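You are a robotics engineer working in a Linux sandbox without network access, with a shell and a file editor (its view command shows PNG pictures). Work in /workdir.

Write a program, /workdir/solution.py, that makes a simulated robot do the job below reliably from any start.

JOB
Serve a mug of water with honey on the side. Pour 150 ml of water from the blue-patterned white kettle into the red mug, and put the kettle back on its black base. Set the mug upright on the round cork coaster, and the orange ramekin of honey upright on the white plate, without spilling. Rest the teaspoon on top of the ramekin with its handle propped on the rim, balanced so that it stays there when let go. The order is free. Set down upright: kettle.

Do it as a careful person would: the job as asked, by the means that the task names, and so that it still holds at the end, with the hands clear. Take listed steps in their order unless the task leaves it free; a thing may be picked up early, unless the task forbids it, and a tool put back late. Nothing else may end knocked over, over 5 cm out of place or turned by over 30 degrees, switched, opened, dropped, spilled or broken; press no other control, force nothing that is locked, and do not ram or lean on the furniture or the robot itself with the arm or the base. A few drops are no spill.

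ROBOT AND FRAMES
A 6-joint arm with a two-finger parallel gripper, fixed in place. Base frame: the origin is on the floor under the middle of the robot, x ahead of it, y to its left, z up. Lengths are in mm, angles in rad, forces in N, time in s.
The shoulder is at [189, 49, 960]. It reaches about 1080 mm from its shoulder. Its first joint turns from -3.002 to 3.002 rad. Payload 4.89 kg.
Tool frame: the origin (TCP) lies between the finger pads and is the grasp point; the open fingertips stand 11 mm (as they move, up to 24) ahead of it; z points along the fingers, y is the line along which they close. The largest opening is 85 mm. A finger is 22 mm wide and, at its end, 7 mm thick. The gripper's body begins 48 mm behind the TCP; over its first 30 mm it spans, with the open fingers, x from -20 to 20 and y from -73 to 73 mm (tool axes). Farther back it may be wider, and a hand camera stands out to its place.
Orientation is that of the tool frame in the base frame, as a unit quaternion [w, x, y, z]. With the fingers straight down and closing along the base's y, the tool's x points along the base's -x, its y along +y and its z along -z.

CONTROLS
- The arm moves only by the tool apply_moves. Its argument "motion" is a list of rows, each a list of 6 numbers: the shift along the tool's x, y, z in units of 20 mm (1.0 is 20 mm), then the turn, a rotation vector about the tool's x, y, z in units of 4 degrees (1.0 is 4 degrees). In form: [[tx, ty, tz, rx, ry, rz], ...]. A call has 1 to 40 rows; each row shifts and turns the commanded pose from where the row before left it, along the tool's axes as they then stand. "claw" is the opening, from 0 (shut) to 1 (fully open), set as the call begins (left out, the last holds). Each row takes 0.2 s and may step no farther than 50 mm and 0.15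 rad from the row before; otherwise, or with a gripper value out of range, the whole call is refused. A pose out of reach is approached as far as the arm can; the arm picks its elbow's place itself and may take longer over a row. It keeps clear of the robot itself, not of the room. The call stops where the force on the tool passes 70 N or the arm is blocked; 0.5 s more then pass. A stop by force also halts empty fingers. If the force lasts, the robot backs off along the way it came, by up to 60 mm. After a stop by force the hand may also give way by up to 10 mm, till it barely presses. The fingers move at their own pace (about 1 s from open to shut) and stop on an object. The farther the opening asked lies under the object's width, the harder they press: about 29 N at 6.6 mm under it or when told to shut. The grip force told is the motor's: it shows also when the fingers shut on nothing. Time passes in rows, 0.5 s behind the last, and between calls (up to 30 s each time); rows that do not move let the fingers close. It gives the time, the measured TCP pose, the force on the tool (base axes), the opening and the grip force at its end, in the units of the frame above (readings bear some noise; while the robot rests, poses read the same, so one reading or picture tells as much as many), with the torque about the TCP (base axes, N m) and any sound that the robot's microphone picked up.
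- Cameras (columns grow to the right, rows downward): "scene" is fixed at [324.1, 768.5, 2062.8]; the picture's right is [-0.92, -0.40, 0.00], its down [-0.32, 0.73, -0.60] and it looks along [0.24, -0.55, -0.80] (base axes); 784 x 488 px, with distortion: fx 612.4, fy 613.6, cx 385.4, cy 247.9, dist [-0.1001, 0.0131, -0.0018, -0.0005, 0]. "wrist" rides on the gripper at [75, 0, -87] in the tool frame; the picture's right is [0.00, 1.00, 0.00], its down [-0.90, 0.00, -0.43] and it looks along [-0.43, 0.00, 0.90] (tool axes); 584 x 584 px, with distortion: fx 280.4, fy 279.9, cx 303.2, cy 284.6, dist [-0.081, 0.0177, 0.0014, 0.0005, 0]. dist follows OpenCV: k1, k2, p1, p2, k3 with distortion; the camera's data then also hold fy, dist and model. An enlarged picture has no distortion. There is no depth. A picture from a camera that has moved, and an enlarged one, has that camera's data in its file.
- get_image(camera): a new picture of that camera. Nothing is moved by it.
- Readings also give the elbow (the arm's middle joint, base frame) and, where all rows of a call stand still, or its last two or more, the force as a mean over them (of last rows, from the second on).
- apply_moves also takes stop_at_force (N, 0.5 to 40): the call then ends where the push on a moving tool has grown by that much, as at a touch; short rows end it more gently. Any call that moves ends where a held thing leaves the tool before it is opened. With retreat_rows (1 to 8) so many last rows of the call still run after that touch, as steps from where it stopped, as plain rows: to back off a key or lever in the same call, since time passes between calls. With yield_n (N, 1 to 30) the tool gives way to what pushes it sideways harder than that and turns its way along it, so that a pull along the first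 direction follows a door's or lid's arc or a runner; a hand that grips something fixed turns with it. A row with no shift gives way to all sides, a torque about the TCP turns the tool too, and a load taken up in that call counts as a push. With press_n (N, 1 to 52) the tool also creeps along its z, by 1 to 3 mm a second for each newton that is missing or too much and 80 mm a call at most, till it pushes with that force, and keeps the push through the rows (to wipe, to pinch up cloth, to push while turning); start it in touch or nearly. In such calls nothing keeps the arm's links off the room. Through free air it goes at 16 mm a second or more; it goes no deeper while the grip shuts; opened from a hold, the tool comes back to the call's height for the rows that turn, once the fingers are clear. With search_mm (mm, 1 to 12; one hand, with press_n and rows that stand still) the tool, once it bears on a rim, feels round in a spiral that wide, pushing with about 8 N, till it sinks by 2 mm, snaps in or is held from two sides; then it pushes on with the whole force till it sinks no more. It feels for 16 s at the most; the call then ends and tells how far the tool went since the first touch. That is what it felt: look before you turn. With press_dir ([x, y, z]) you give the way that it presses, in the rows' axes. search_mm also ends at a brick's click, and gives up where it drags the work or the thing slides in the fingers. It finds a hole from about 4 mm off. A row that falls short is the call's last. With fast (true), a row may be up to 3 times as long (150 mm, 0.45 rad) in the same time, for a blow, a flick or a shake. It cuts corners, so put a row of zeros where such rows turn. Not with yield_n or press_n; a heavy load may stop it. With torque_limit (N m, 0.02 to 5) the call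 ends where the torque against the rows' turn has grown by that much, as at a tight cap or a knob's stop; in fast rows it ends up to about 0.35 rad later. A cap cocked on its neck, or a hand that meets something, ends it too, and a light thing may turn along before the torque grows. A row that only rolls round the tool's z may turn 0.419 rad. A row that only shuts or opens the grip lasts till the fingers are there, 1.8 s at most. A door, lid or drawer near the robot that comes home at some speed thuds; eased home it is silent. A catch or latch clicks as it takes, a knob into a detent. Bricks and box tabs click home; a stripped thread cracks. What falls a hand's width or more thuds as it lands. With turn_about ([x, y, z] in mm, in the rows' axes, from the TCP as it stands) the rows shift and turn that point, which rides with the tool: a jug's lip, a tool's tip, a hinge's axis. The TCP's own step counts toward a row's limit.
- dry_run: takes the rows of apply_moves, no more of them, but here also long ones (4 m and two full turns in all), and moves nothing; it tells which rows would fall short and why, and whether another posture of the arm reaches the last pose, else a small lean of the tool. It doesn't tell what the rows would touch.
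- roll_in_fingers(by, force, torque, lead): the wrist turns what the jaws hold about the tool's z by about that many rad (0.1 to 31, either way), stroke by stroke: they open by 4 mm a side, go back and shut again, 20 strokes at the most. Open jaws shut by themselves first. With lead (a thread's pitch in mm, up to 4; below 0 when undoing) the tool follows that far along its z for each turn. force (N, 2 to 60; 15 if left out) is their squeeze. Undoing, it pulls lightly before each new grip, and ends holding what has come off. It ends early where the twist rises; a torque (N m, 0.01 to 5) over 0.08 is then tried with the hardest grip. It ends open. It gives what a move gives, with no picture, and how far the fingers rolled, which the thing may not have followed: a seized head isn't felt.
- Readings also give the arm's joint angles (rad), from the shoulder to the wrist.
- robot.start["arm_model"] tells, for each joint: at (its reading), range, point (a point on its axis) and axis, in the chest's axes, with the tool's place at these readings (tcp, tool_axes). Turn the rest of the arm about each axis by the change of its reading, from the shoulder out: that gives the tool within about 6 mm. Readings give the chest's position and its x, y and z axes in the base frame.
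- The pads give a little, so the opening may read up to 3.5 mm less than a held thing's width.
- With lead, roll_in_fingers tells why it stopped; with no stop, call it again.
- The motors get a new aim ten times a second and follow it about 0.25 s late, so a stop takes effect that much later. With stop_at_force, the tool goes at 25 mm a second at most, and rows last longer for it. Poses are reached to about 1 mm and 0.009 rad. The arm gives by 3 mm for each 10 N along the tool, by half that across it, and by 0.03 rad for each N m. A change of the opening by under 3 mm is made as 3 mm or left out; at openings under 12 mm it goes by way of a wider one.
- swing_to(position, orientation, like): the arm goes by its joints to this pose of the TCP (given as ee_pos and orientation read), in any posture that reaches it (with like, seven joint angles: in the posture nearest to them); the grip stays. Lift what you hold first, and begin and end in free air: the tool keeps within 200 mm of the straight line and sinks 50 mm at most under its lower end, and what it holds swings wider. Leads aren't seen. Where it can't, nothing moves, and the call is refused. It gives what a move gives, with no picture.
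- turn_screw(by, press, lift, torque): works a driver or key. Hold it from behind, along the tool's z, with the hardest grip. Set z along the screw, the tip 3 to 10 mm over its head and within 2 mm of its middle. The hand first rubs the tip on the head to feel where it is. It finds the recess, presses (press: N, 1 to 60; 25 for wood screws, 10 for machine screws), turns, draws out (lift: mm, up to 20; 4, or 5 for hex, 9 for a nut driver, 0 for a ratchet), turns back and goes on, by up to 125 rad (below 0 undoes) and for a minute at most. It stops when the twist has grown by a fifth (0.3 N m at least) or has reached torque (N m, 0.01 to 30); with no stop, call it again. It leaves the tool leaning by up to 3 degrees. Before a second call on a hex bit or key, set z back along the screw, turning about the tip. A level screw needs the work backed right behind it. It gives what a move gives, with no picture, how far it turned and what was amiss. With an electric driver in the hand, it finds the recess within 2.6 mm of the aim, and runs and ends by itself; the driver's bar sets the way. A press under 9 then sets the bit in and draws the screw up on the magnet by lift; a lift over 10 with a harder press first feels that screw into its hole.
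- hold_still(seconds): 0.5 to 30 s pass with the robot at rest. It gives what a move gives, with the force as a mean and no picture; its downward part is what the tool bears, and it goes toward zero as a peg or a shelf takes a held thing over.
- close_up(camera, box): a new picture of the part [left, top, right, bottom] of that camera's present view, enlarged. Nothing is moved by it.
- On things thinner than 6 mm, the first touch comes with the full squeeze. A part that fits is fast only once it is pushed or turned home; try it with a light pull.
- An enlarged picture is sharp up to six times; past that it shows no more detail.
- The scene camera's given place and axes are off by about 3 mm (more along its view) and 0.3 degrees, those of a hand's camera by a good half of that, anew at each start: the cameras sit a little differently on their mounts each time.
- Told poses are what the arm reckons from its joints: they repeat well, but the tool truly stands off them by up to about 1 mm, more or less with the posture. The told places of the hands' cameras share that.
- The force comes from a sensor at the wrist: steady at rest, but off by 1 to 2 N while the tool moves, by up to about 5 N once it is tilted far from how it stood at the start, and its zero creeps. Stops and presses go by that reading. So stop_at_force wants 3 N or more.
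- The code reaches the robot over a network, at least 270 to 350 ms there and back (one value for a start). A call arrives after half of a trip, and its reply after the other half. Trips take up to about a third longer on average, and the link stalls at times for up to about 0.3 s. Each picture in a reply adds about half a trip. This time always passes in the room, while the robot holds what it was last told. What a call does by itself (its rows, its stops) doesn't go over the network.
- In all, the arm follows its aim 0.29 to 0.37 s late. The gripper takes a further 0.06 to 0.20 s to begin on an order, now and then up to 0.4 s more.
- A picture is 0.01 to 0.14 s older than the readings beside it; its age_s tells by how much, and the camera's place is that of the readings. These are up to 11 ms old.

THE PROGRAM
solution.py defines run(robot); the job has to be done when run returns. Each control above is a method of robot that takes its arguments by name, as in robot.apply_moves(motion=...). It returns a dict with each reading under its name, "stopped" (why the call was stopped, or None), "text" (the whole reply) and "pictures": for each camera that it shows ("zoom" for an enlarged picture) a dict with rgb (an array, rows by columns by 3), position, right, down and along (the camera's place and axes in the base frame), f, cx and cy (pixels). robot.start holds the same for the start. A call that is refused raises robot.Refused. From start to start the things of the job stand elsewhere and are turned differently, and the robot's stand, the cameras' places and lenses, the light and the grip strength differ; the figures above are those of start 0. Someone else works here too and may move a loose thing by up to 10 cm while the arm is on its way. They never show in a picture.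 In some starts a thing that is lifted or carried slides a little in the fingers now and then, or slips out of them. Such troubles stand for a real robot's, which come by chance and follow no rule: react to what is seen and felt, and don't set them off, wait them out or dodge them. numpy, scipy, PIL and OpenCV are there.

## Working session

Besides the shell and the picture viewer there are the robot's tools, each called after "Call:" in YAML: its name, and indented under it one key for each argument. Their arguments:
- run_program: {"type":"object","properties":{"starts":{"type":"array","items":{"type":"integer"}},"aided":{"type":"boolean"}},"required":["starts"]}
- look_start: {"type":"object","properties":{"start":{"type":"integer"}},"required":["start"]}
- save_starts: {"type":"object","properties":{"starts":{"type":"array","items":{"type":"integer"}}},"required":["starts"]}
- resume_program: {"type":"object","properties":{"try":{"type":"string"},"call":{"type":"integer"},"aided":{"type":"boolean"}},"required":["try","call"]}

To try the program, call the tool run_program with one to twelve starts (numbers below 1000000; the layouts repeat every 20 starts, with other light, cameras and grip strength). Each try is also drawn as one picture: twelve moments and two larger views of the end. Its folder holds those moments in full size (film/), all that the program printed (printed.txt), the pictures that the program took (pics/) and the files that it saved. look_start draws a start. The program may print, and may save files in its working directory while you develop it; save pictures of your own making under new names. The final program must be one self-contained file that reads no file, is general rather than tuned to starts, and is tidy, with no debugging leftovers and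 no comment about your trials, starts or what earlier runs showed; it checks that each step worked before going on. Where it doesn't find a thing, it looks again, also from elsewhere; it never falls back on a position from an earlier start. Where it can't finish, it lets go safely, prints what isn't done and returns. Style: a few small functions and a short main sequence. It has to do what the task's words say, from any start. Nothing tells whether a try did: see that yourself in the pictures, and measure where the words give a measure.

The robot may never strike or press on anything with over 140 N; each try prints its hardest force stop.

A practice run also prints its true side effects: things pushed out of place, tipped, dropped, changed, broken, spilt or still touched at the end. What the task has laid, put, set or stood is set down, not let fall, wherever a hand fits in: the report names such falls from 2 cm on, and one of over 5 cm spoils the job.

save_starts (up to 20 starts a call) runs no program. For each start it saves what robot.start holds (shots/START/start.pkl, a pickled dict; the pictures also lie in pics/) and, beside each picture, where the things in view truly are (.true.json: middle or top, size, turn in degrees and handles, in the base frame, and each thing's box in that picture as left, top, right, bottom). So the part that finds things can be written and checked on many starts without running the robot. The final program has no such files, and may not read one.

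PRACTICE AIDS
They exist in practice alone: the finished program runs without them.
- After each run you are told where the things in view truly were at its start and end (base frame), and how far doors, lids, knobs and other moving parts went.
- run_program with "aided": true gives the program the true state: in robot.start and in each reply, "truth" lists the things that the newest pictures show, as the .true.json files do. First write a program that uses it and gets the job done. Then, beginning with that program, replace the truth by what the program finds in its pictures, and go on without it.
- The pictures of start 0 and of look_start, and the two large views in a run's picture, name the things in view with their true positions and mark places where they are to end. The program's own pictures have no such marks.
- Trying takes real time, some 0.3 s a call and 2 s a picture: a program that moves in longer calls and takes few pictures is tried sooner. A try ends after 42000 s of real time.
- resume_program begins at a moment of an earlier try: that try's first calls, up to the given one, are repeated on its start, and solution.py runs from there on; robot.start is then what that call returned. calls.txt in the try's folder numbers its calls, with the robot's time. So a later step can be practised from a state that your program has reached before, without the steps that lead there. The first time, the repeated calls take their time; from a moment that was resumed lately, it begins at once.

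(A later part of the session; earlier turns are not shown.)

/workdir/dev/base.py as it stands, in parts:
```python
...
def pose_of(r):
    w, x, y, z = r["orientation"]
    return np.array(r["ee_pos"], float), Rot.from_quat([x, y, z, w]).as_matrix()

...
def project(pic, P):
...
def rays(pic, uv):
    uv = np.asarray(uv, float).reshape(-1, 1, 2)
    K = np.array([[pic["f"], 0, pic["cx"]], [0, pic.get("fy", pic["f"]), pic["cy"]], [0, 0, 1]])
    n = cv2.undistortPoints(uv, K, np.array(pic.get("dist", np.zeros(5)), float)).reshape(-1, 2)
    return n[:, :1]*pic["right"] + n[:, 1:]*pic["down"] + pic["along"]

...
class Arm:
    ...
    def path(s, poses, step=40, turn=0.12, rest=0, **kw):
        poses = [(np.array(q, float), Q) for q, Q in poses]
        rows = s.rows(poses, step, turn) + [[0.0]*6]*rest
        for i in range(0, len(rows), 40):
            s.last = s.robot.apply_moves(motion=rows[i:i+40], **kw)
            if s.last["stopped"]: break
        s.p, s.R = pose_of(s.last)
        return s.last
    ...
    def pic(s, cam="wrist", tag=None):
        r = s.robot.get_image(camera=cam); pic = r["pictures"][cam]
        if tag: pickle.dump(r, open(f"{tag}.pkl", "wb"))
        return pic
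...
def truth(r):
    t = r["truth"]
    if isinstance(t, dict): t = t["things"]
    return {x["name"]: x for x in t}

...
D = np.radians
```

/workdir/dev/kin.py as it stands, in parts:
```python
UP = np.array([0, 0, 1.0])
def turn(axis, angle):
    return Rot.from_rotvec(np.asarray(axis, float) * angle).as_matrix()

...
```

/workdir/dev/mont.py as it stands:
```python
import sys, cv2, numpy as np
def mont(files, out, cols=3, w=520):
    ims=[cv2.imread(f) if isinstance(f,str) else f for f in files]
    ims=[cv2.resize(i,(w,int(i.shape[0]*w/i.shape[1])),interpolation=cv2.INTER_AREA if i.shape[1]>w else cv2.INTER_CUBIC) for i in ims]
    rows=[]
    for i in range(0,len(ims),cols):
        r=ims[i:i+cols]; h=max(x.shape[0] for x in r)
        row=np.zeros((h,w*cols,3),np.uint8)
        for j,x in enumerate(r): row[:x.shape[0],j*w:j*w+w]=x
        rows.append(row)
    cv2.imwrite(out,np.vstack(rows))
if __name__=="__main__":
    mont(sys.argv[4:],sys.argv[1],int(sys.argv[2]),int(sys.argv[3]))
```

View /workdir/tmp/m.png

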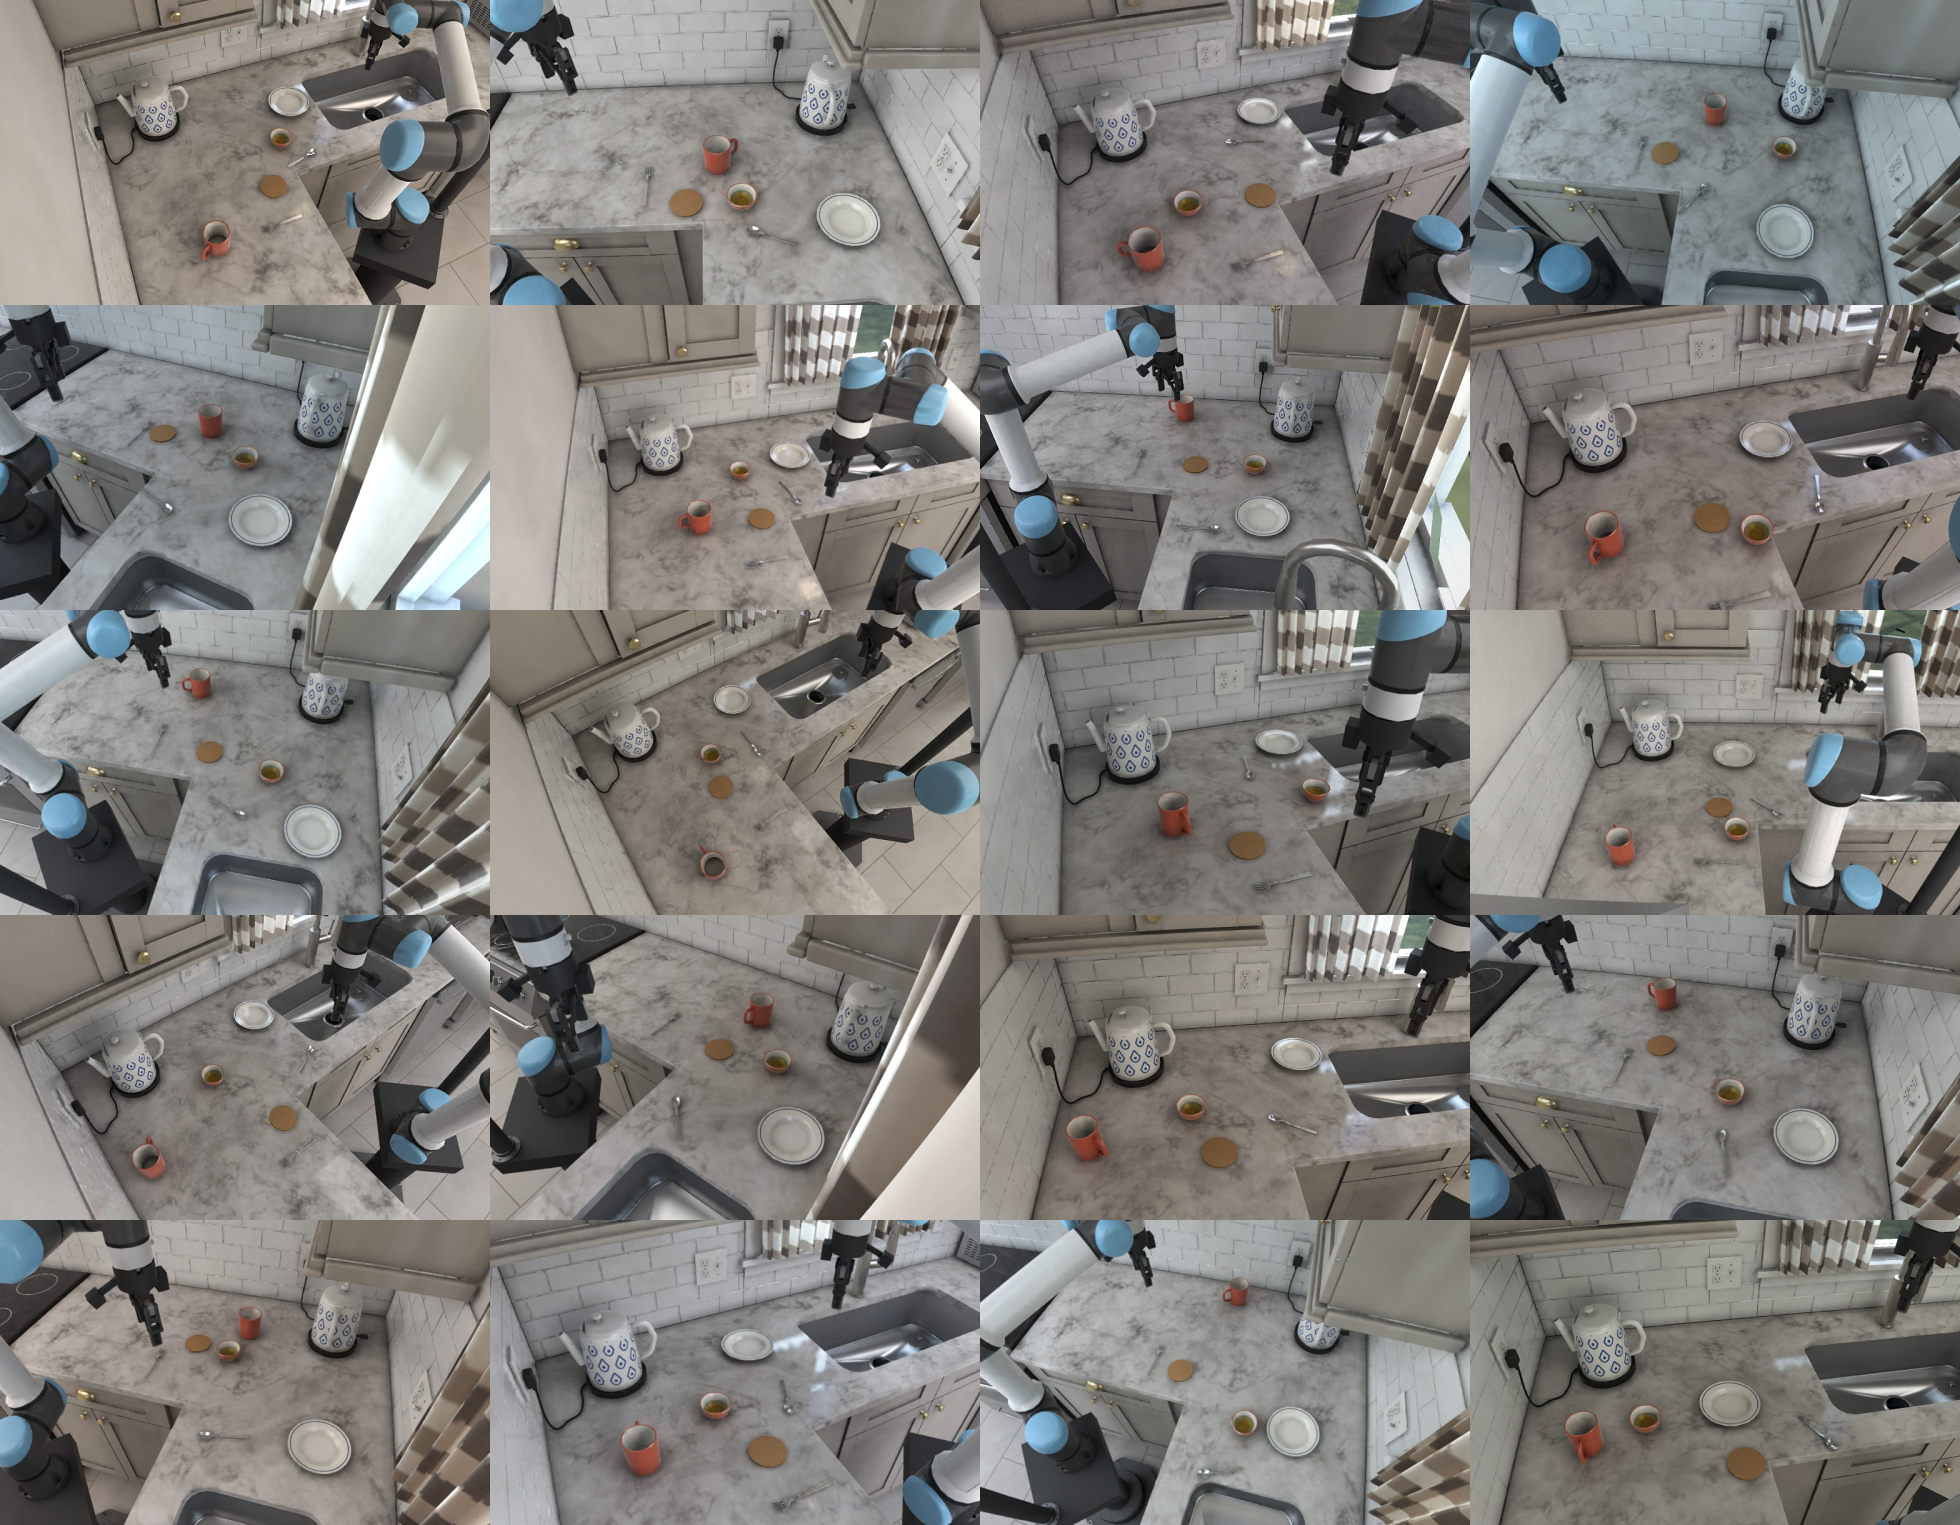

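```bash
cd /workdir; python3 dev/mont.py tmp/m.png 4 490 runs/002_start0/pics/{008_wrist,009_zoom,014_wrist,015_zoom,020_wrist,021_zoom,025_wrist,002_zoom}.png; cat runs/002_start0/calls.txt | head -30 | cut -c1-200
```

```text
1 0.2 s close_up
2 0.7 s close_up
3 1.2 s close_up
4 1.6 s close_up
5 4.2 s apply_moves
6 6.0 s apply_moves
7 6.4 s get_image
8 6.8 s close_up
9 8.8 s apply_moves
10 10.4 s apply_moves
11 12.3 s apply_moves
12 12.6 s get_image
13 13.1 s close_up
14 15.1 s apply_moves
15 18.7 s apply_moves
16 20.5 s apply_moves
17 20.8 s get_image
18 21.3 s close_up
19 23.1 s apply_moves
20 26.1 s apply_moves
21 26.4 s get_image
22 37.4 s hold_still
23 48.2 s hold_still
24 59.1 s hold_still
25 70.1 s hold_still
26 80.9 s hold_still
27 91.7 s hold_still
```

View /workdir/tmp/m.png

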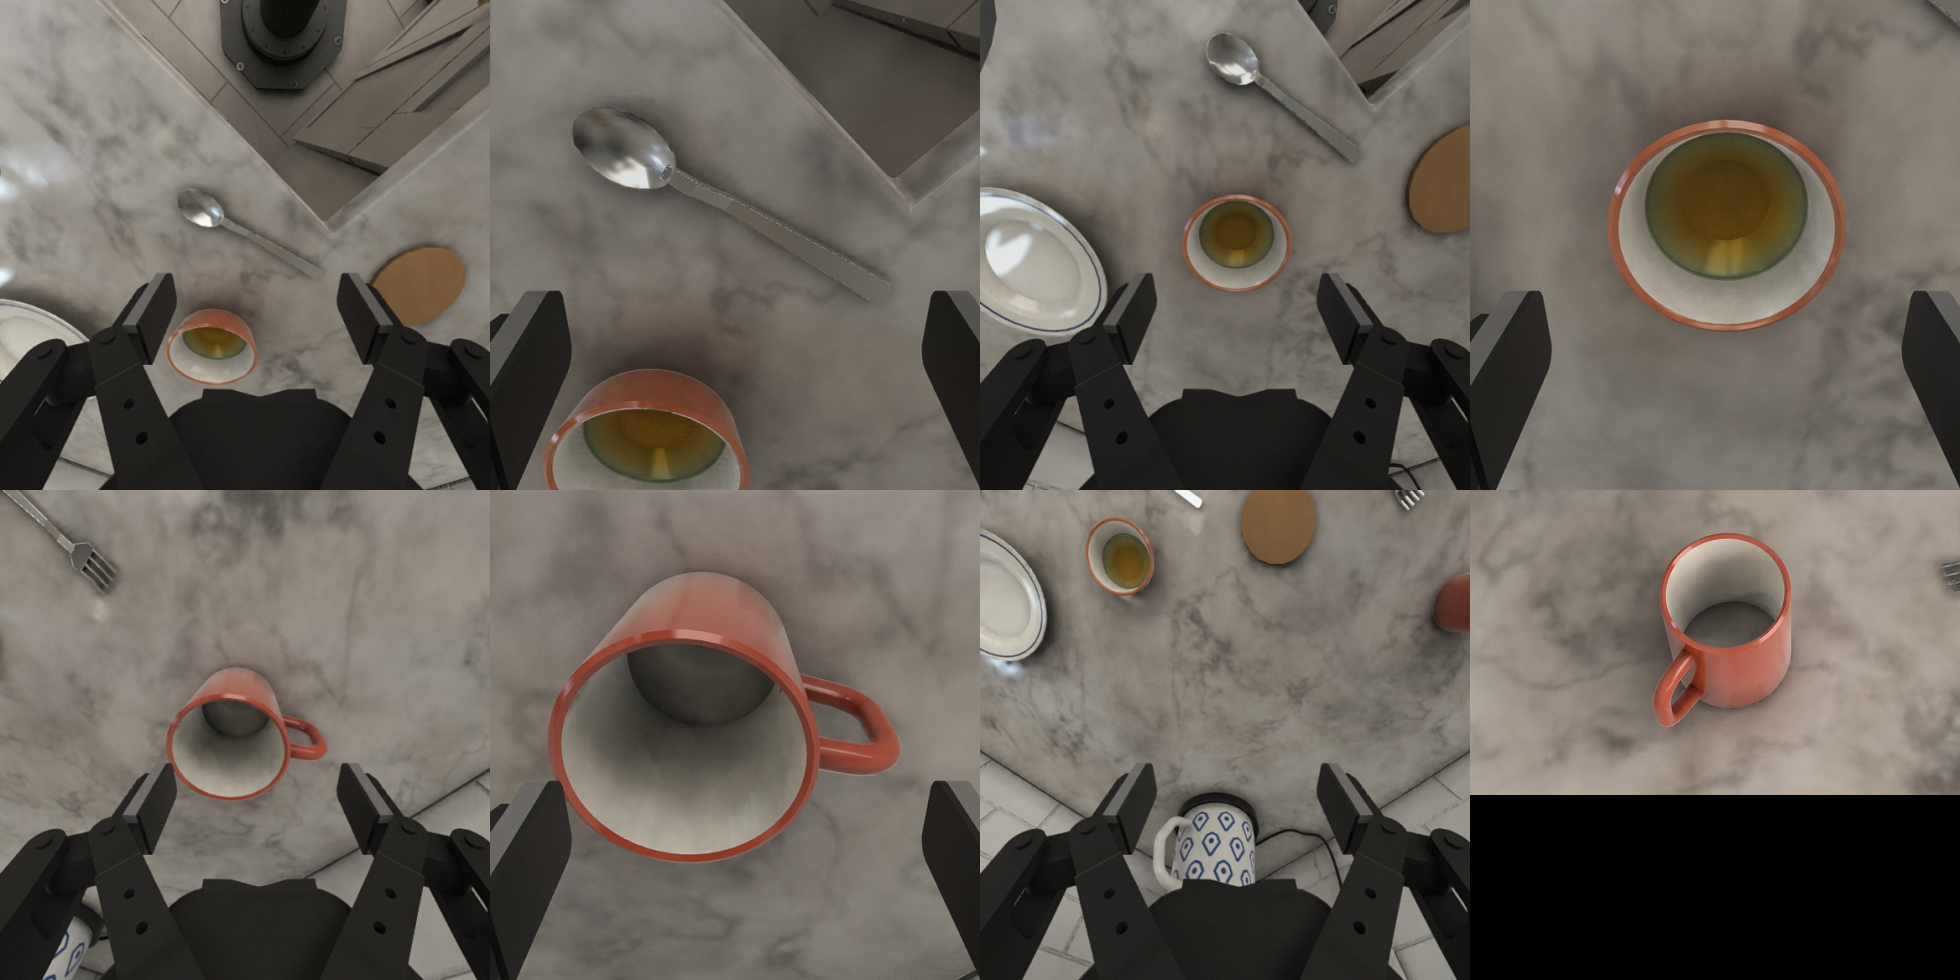

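```bash
cd /workdir; cat > tmp/g1.py <<'EOF'
import sys; sys.path.insert(0,'dev')
from base import *
def load(f):
    r=pickle.load(open(f,'rb')); return list(r['pictures'].values())[0], r
def rect(pic,c,z,half,res=0.25):
    g=np.arange(-half,half,res); X,Y=np.meshgrid(c[0]+g,c[1]-g)
    uv=project(pic,np.stack([X,Y,np.full_like(X,z)],-1)).astype(np.float32)
    return cv2.remap(pic['rgb'],uv[...,0],uv[...,1],cv2.INTER_LINEAR)
def circ(c,r,z,n=90):
    a=np.linspace(0,2*np.pi,n); return np.c_[c[0]+r*np.cos(a),c[1]+r*np.sin(a),np.full(n,z)]
def draw(img,pic,P,col=(0,255,0),k=1):
    uv=project(pic,P)*k+(k-1)/2
    for p in uv: cv2.circle(img,(int(round(p[0])),int(round(p[1]))),1,col,-1)
if __name__=='__main__':
    R='runs/002_start0/'
    p,r=load(R+'wz_ramekin.pkl'); print(p['position'],p['rgb'].shape)
    ims=[rect(p,(555,-141),956,60,.2)]
    p2,_=load(R+'z_ram.pkl'); ims.append(rect(p2,(555,-141),956,60,.2))
    p3,_=load(R+'wz_teaspoon.pkl'); ims.append(rect(p3,(453,-101),919,90,.3))
    cv2.imwrite('tmp/m.png',np.hstack(ims)[...,::-1])
    cv2.imwrite('tmp/m2.png',np.vstack([p2['rgb'],load(R+'z_tea.pkl')[0]['rgb']])[...,::-1])
EOF
python3 tmp/g1.py
```

```text
[ 469.6 -140.6 1113.1] (584, 584, 3)
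```

View /workdir/tmp/m.png

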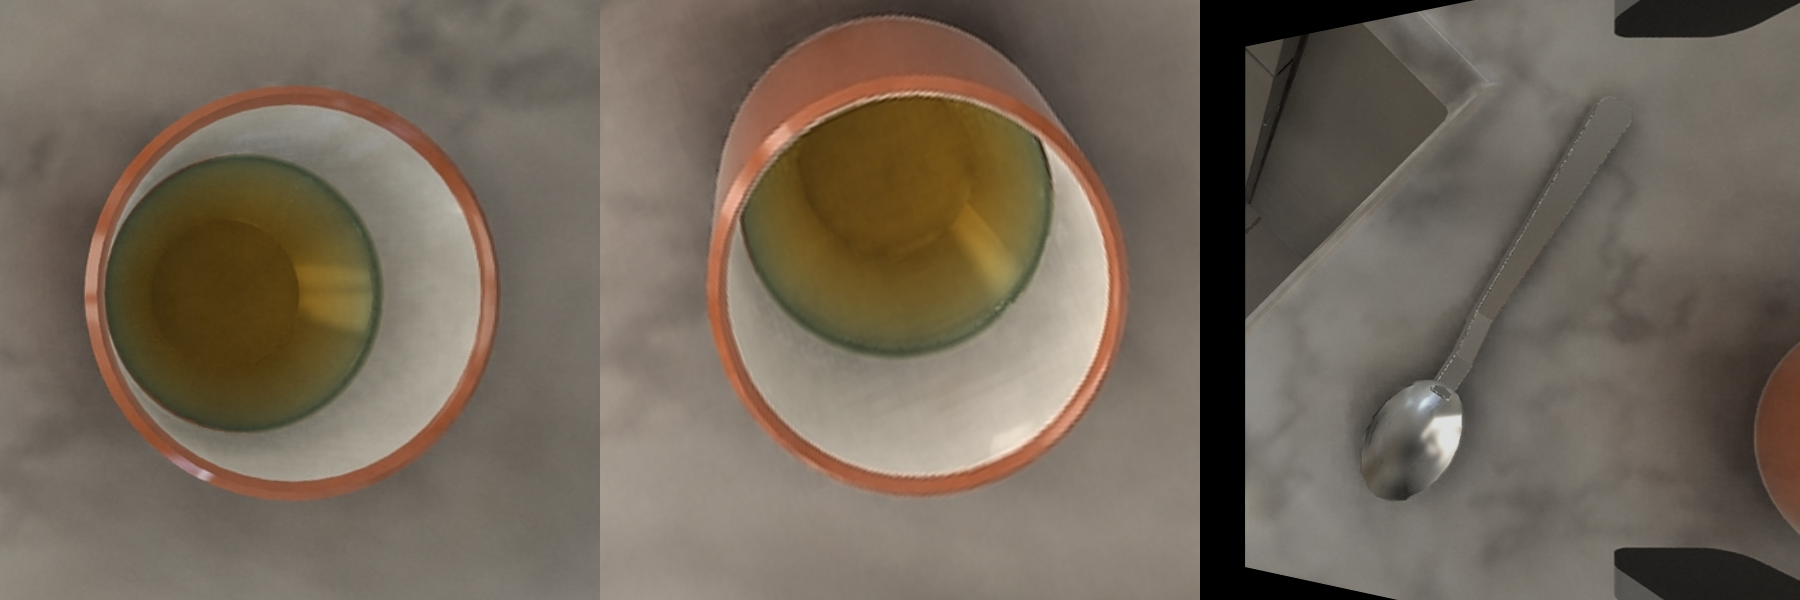

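View /workdir/tmp/m2.png

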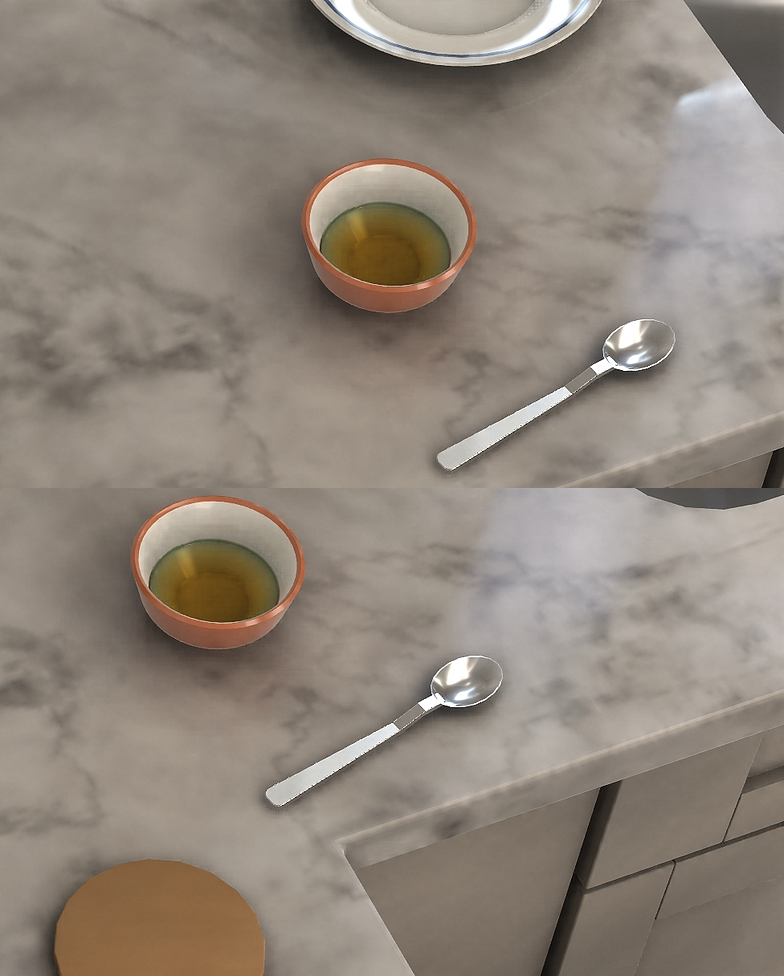

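```bash
cd /workdir; cat > tmp/g2.py <<'EOF'
import sys; sys.path.insert(0,'dev'); sys.path.insert(0,'tmp')
from g1 import *
K=np.array([1033.5,-35.7]); beta=D(37)
rows=[]
for i in range(4):
    p,r=load(f'runs/003_start0/kz{i}.pkl'); print(p['position'],p['f'])
    A,Z=np.meshgrid(D(np.arange(40,260,0.125)),np.arange(1112,928,-0.4))
    rr=np.interp(Z,[931,950,1070,1109],[72,77,70,62])
    P=np.stack([K[0]+rr*np.cos(A+beta),K[1]+rr*np.sin(A+beta),Z],-1)
    uv=project(p,P).astype(np.float32); im=cv2.remap(p['rgb'],uv[...,0],uv[...,1],cv2.INTER_LINEAR)
    n=np.stack([np.cos(A+beta),np.sin(A+beta),0*A],-1); im[((p['position']-P)*n).sum(-1)<0]=0
    rows.append(im)
im=np.vstack(rows[:3])
for a in range(40,260,20): cv2.putText(im,str(a),(int((a-40)*8),14),0,.5,(255,0,0),1); cv2.line(im,(int((a-40)*8),0),(int((a-40)*8),20),(255,0,0))
cv2.imwrite('tmp/m.png',im[...,::-1])
EOF
python3 tmp/g2.py
```

```text
[ 785.2  250.4 1112. ] 710.7
[ 721.    20.6 1177.9] 632.1
[ 774.8 -231.4 1086.8] 593.2
[ 797.  -217.7 1145.7] 584.2
```

View /workdir/tmp/m.png

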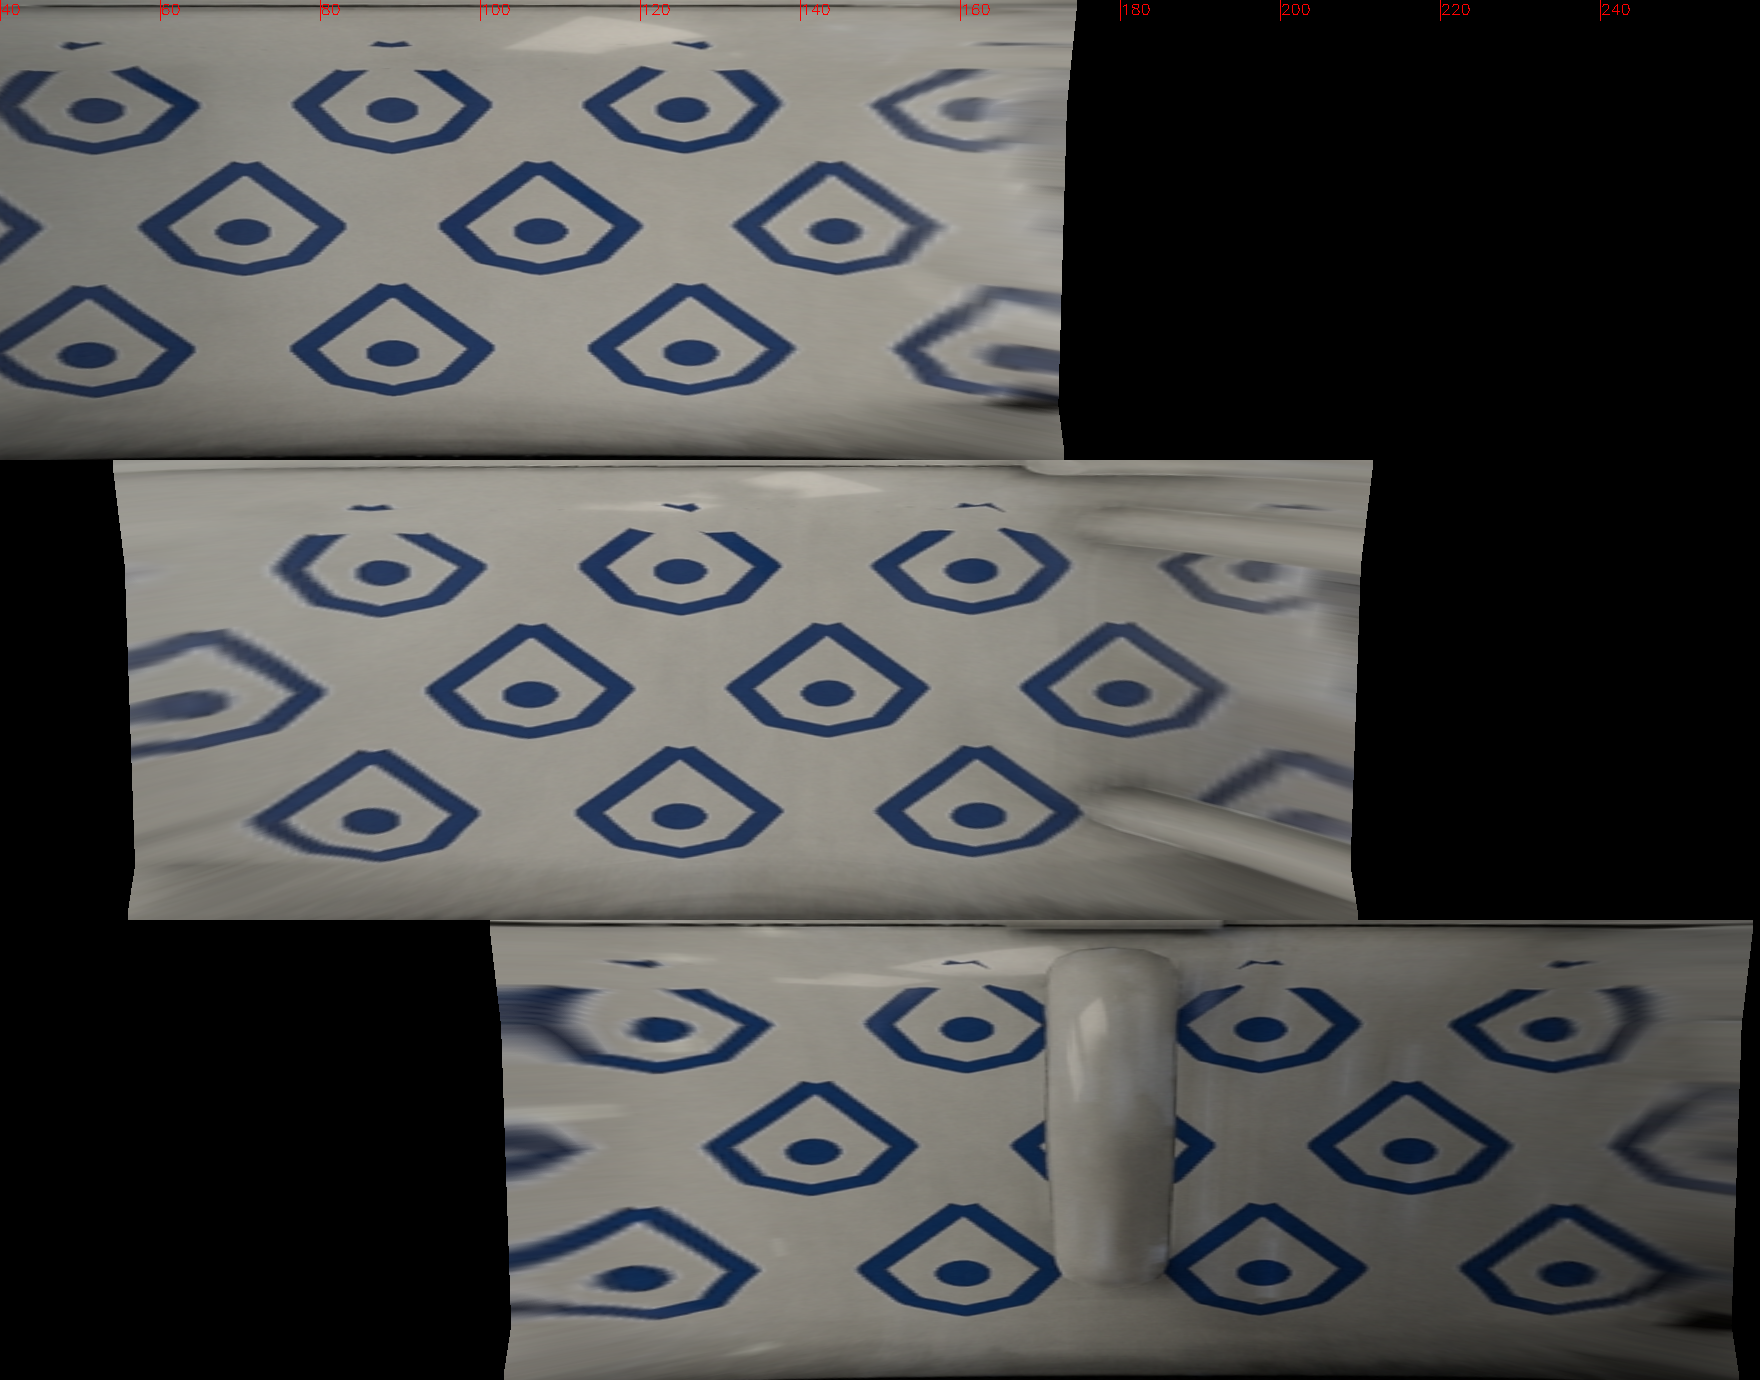

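```bash
cd /workdir; cat > tmp/g3.py <<'EOF'
import sys; sys.path.insert(0,'dev'); sys.path.insert(0,'tmp')
from g1 import *
from scipy.optimize import least_squares
np.set_printoptions(suppress=True,precision=2,linewidth=200)
def blue(pic):
    f=cv2.GaussianBlur(pic['rgb'].astype(np.float32),(0,0),0.8)+6
    g=np.median(f.reshape(-1,3),0); f=f/g*g.mean()
    return (f[...,2]>1.45*f[...,0])&(f[...,2]-f[...,0]>14)
def pts(pic,n=1500):
    v,u=np.nonzero(blue(pic)); k=np.random.default_rng(0).permutation(len(u))[:n]
    d=rays(pic,np.c_[u[k],v[k]]); return d/np.linalg.norm(d,axis=1,keepdims=True)
def hit(o,d,r0,sl):
    # cone r = r0 - sl*z
    ro=r0-sl*o[2]; rd=-sl*d[:,2]
    a=d[:,0]**2+d[:,1]**2-rd**2; b=o[0]*d[:,0]+o[1]*d[:,1]-ro*rd; c=o[0]**2+o[1]**2-ro**2
    disc=b*b-a*c; t=(-b-np.sqrt(np.maximum(disc,0)))/a
    P=o+d*t[:,None]; n=P[:,:2]/np.linalg.norm(P[:,:2],axis=1,keepdims=True)
    return P,-(n*d[:,:2]).sum(1)
def dist(P,m):
    rows,poly=m[2:5],np.array([[0,m[5]],[m[6],m[7]],[m[8],m[9]],[0,m[10]]])
    az=np.degrees(np.arctan2(P[:,1],P[:,0])); best=np.full(len(P),99.)
    for z,off in zip(rows,(18,0,18)):
        q=np.c_[np.abs((az-off+18)%36-18)*1.27,P[:,2]-z]
        best=np.minimum(best,np.linalg.norm(q,axis=1))
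        for a,b in zip(poly[:-1],poly[1:]):
            t=np.clip((q-a)@(b-a)/((b-a)@(b-a)),0,1); best=np.minimum(best,np.linalg.norm(q-a-t[:,None]*(b-a),axis=1))
    return best
if __name__=='__main__':
    pics=[load(f'runs/003_start0/kz{i}.pkl')[0] for i in range(4)]; ds=[pts(p,3000) for p in pics]
    def res(x):
        m=x[3:]; R=Rot.from_rotvec([0,0,D(x[2])]).as_matrix(); out=[]
        for p,d in zip(pics,ds):
            P,c=hit(R.T@(p['position']-[x[0],x[1],931]),d@R,m[0],m[1]); out.append(dist(P,m)*np.clip(c,0.3,1))
        return np.concatenate(out)
    x0=np.r_[1033.5,-35.7,37,79,0.06,40,88.5,137,25,13.6,2,7.6,-11,-15]
    s=least_squares(res,x0,loss='soft_l1',f_scale=3,x_scale=np.r_[1,1,1,1,.01,np.ones(9)]); print(s.x,s.x[4]*100,np.sqrt(np.mean(s.fun**2)),np.mean(s.fun>4))
EOF
python3 tmp/g3.py
```

```text
[1033.48  -34.97   36.54   81.13    0.07   41.06   89.14  137.27   26.88   13.86    1.98    8.53  -10.59  -15.19] 7.491709943383464 1.176230402580385 0.00225
```

```bash
cd /workdir; cat > tmp/g4.py <<'EOF'
import sys; sys.path.insert(0,'dev'); sys.path.insert(0,'tmp')
from g3 import *
exec(open('dev/kin.py').read())
M=np.array([81.1,.0749,41.05,89.15,137.25,26.9,13.86,2,8.53,-10.6,-15.2])
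GRIP=np.array([-112,0,70.])
def fit(pic,p,R,scale=(8,3)):
    d=pts(pic,600)
    # keep rays near the kettle
    c=p+R@[0,0,90]-pic['position']; d=d[np.linalg.norm(np.cross(d,c),axis=1)<130]
    def pose(x):
        Q=R@Rot.from_rotvec(x[3:]/100).as_matrix(); return p+R@GRIP+x[:3]-Q@GRIP,Q
    def res(x):
        q,Q=pose(x); P,c=hit(Q.T@(pic['position']-q),d@Q,M[0],M[1])
        return np.r_[dist(P,M)*np.clip(c,.3,1)+np.maximum(np.hypot(P[:,0],P[:,1])-(M[0]-M[1]*P[:,2]),0),x*0.3]
    x=np.zeros(6)
    for f in scale: s=least_squares(res,x,loss='cauchy',f_scale=f); x=s.x
    return (*pose(x),np.mean(s.fun[:-6]<3.5),len(d))
if __name__=='__main__':
    g=None
    for i in range(18):
        try: pic,r=load(f'runs/009_start0/h{i}.pkl')
        except FileNotFoundError: break
        p,R=pose_of(r); k=truth(r)['ceramic kettle']
        if g is None:
            Q=turn(UP,D(37)); q=np.array([1033.5,-35.5,931])
        else: q,Q=p+R@g[0],R@g[1]
        t0=time.time(); q,Q,ok,n=fit(pic,q,Q); g=(R.T@(q-p),R.T@Q)
        c=q+Q@[-6.5,0,89]; h=q+Q@[-125.6,0,115]
        print(i,'ok %.2f'%ok,n,'dc',c-k['centre'],'dh',h-k['handles'][0],'tilt %.1f'%np.degrees(np.arccos(Q[2,2])),k['tilt'],'tcp in kettle',Q.T@(p-q),'%.2fs'%(time.time()-t0))
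EOF
python3 tmp/g4.py
```

```text
Traceback (most recent call last):
  File "/workdir/tmp/g4.py", line 23, in <module>
    p,R=pose_of(r); k=truth(r)['ceramic kettle']
        ~~~~~~~^^^
  File "/workdir/dev/base.py", line 8, in pose_of
    w, x, y, z = r["orientation"]
                 ~^^^^^^^^^^^^^^^
KeyError: 'orientation'
```

```bash
cd /workdir; python3 - <<'EOF'
s=open('tmp/g4.py').read()
s=s.replace("p,R=pose_of(r); k=","p,R=toolpose(pic); k=")
s=s.replace("if __name__","""def toolpose(pic):
    st=pickle.load(open('shots/0/start.pkl','rb')); w=st['pictures']['wrist']; p0,R0=pose_of(st)
    C=lambda w: np.array([w['right'],w['down'],w['along']]).T
    R=C(pic)@C(w).T@R0; return pic['position']-R@R0.T@(w['position']-p0),R
if __name__""")
open('tmp/g4.py','w').write(s)
EOF
python3 tmp/g4.py; python3 -c "
import pickle; r=pickle.load(open('/workdir/runs/009_start0/h3.pkl','rb')); print(r.keys()); print(r['text'][:600]); print({k:v for k,v in r['pictures']['wrist'].items() if k!='rgb'})"
```

```text
0 ok 0.98 600 dc [-1.54  1.29  1.39] dh [-1.04 -2.3  -1.07] tilt 1.8 0 tcp in kettle [-115.93   12.99   74.58] 0.09s
1 ok 0.98 600 dc [-1.1   0.85  1.24] dh [ 0.26 -2.58 -1.29] tilt 1.5 0 tcp in kettle [-114.72   13.25   75.56] 0.07s
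2 ok 0.98 600 dc [-0.64  0.57  1.85] dh [-1.52 -2.7  -1.09] tilt 2.6 4 tcp in kettle [-114.07   13.12   75.39] 0.09s
3 ok 0.95 600 dc [-0.66  0.12  1.15] dh [-1.7  -1.66  0.09] tilt 9.4 10 tcp in kettle [-111.99   11.52   73.78] 0.11s
4 ok 0.90 600 dc [-24.18  17.73  15.86] dh [ -1.3  -14.64  -3.66] tilt 1.9 11 tcp in kettle [-102.69   15.39   72.75] 0.17s
5 ok 0.98 600 dc [-1.47  0.51  1.2 ] dh [ 0.19 -1.81 -2.49] tilt 1.9 3 tcp in kettle [-110.18   11.01   71.66] 0.15s
6 ok 0.96 600 dc [-1.28  0.42 -0.26] dh [ 0.04 -1.74 -0.14] tilt 28.2 29 tcp in kettle [-109.1    10.71   71.29] 0.09s
7 ok 0.96 600 dc [-2.1   0.28  0.6 ] dh [ 0.93 -2.75 -0.13] tilt 44.0 45 tcp in kettle [-108.91   11.05   71.73] 0.08s
8 ok 0.96 600 dc [-2.07  0.22 -0.41] dh [ 0.78 -1.82 -0.47] tilt 53.3 54 tcp in kettle [-108.87   11.15   70.84] 0.09s
9 ok 0.98 600 dc [-0.76  0.14 -0.23] dh [ 0.21 -0.74  0.04] tilt 57.4 58 tcp in kettle [-108.2    10.74   68.93] 0.10s
10 ok 0.97 600 dc [ 0.07 -0.82 -0.19] dh [-0.79 -0.33  0.48] tilt 61.0 61 tcp in kettle [-107.6    10.36   67.42] 0.11s
11 ok 0.97 600 dc [-1.36  0.81  0.48] dh [-0.36 -1.9   0.12] tilt 62.6 64 tcp in kettle [-107.57   11.75   67.77] 0.12s
12 ok 0.98 600 dc [-0.2  -0.72  0.23] dh [-0.32 -0.74  0.57] tilt 68.7 68 tcp in kettle [-106.7    10.52   65.38] 0.11s
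13 ok 0.97 600 dc [-0.78 -0.15 -0.57] dh [-0.05 -0.75  0.13] tilt 74.7 75 tcp in kettle [-107.14   10.86   65.28] 0.08s
14 ok 0.97 600 dc [-0.45  1.11  0.48] dh [-0.18 -0.7   0.88] tilt 59.0 60 tcp in kettle [-107.18   11.45   65.67] 0.08s
15 ok 0.97 600 dc [-1.    0.77 -0.16] dh [-0.06 -1.61 -0.14] tilt 45.5 46 tcp in kettle [-106.97   11.51   65.2 ] 0.08s
16 ok 0.96 600 dc [-1.25 -0.08 -0.5 ] dh [-0.62 -1.56 -0.04] tilt 44.2 44 tcp in kettle [-103.93   10.23   63.5 ] 0.11s
17 ok 0.96 600 dc [-0.87 -0.94 -2.06] dh [-0.51 -1.36 -0.46] tilt 10.5 10 tcp in kettle [-101.64    9.66   62.38] 0.13s
dict_keys(['stopped', 'text', 'taken', 'truth', 'pictures'])
taken
{'position': array([ 839.8,  -59.3, 1090.1]), 'right': array([-0.5854, -0.4373, -0.6827]), 'down': array([ 0.2321,  0.7164, -0.658 ]), 'along': array([ 0.7767, -0.5437, -0.3179]), 'f': 280.4, 'cx': 303.2, 'cy': 284.6, 'fy': 279.9, 'dist': array([-0.081 ,  0.0177,  0.0014,  0.0005,  0.    ]), 'model': 'radial', 'age_s': 0.103}
```

```bash
cd /workdir; python3 - <<'EOF'
import cv2,numpy as np
ims=[]
for n in ('077','082','090','095'):
    im=cv2.imread(f'runs/009_start0/pics/{n}_zoom.png')[90:330,300:500]; ims.append(cv2.resize(im,None,fx=2.4,fy=2.4,interpolation=cv2.INTER_CUBIC))
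im=cv2.imread('runs/009_start0/pics/112_zoom.png')[0:190,320:640]; im=cv2.resize(im,None,fx=3,fy=3,interpolation=cv2.INTER_CUBIC)
w=cv2.imread('runs/009_start0/pics/111_wrist.png')[200:390,0:320]; w=cv2.resize(w,None,fx=3,fy=3,interpolation=cv2.INTER_CUBIC)
cv2.imwrite('tmp/m.png',np.vstack([np.hstack(ims),np.hstack([im,w])]))
EOF
```

```text
(no output)
```

View /workdir/tmp/m.png

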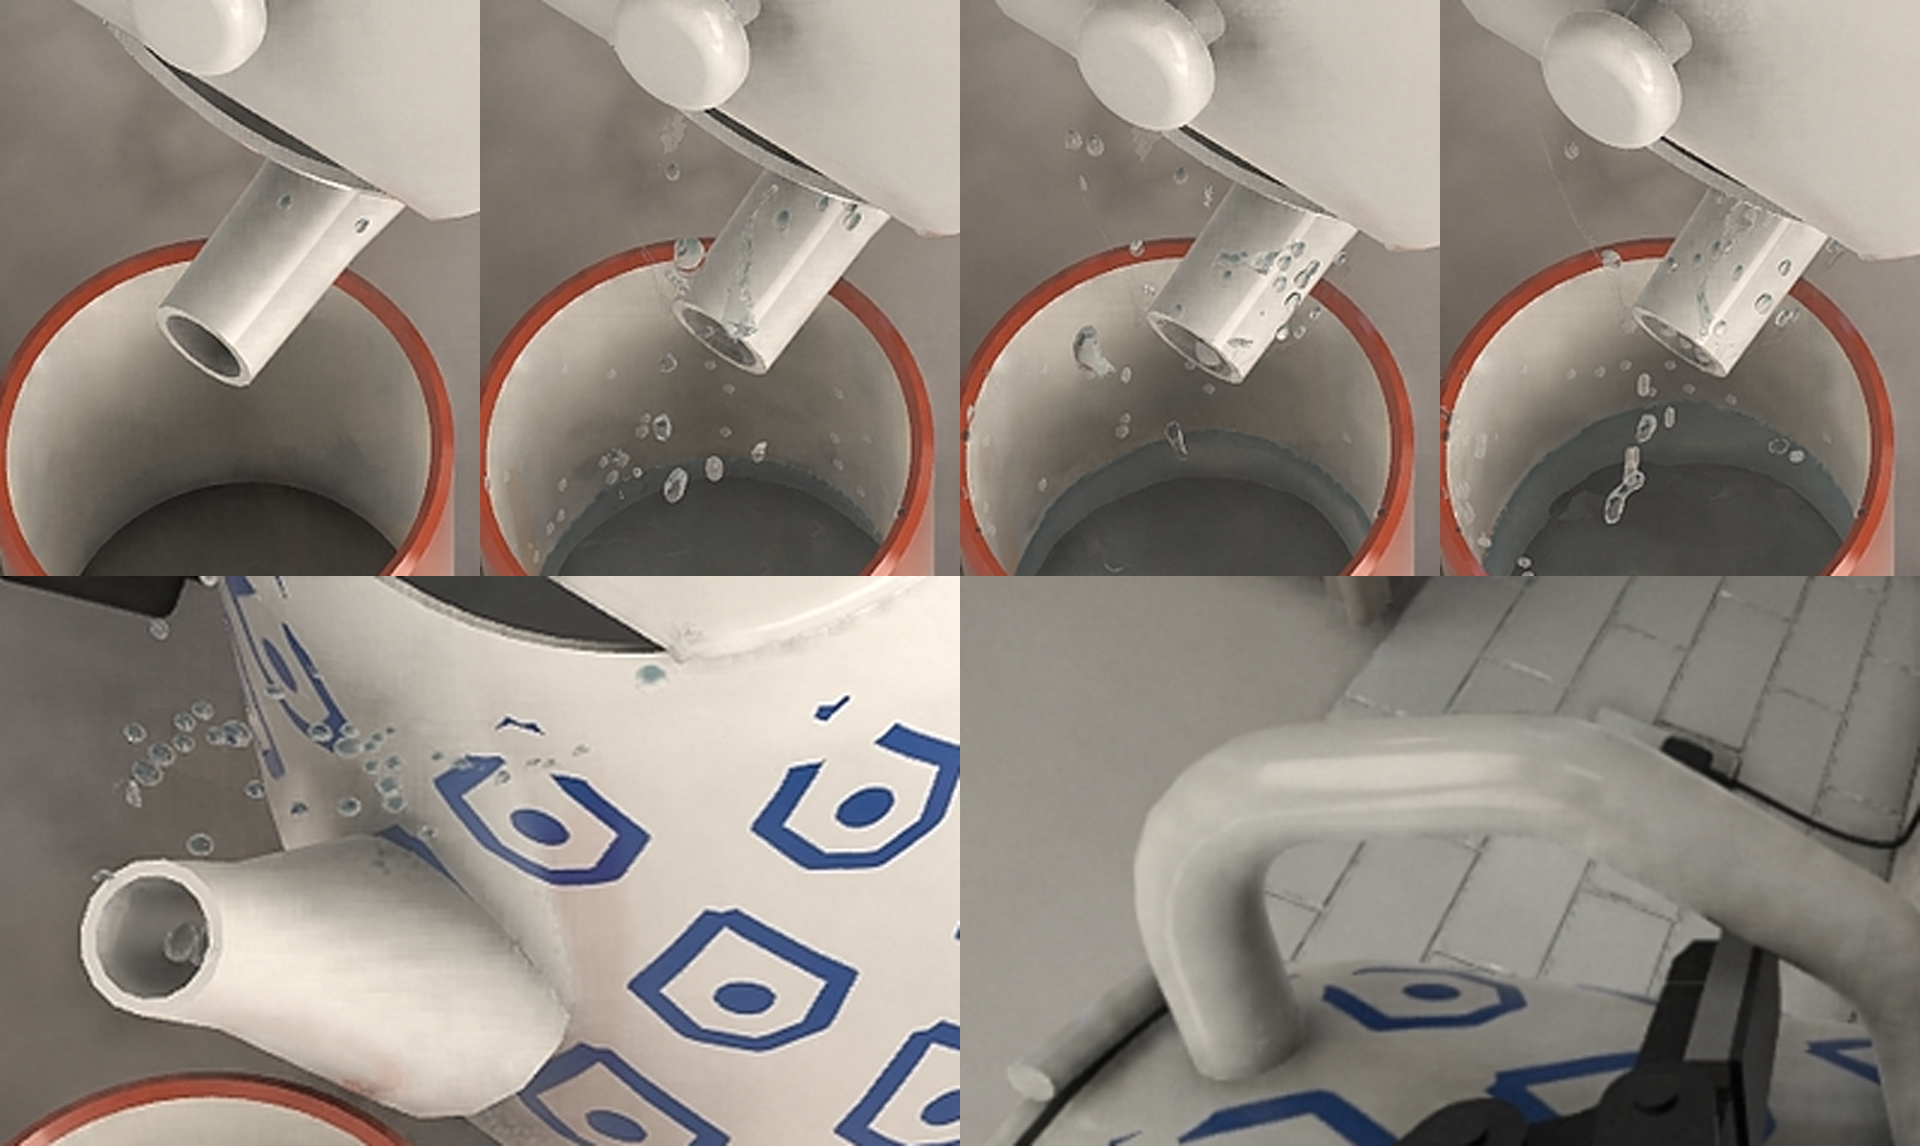

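```bash
cd /workdir; cat > tmp/g5.py <<'EOF'
import sys; sys.path.insert(0,'dev'); sys.path.insert(0,'tmp')
from g4 import *
ims=[]
for i in (14,15,7,5):
    pic,r=load(f'runs/009_start0/h{i}.pkl'); im=pic['rgb'].copy()
    U,V=np.meshgrid(np.arange(584),np.arange(584)); d=rays(pic,np.c_[U.ravel(),V.ravel()]); el=np.degrees(np.arcsin(-d[:,2]/np.linalg.norm(d,axis=1))).reshape(584,584)
    for a,c in ((30,(255,0,0)),(40,(0,255,0)),(50,(0,0,255)),(60,(255,255,0))): im[np.abs(el-a)<0.15]=c
    ims.append(im)
cv2.imwrite('tmp/m.png',np.vstack([np.hstack(ims[:2]),np.hstack(ims[2:])])[...,::-1])
EOF
python3 tmp/g5.py
```

```text
(no output)
```

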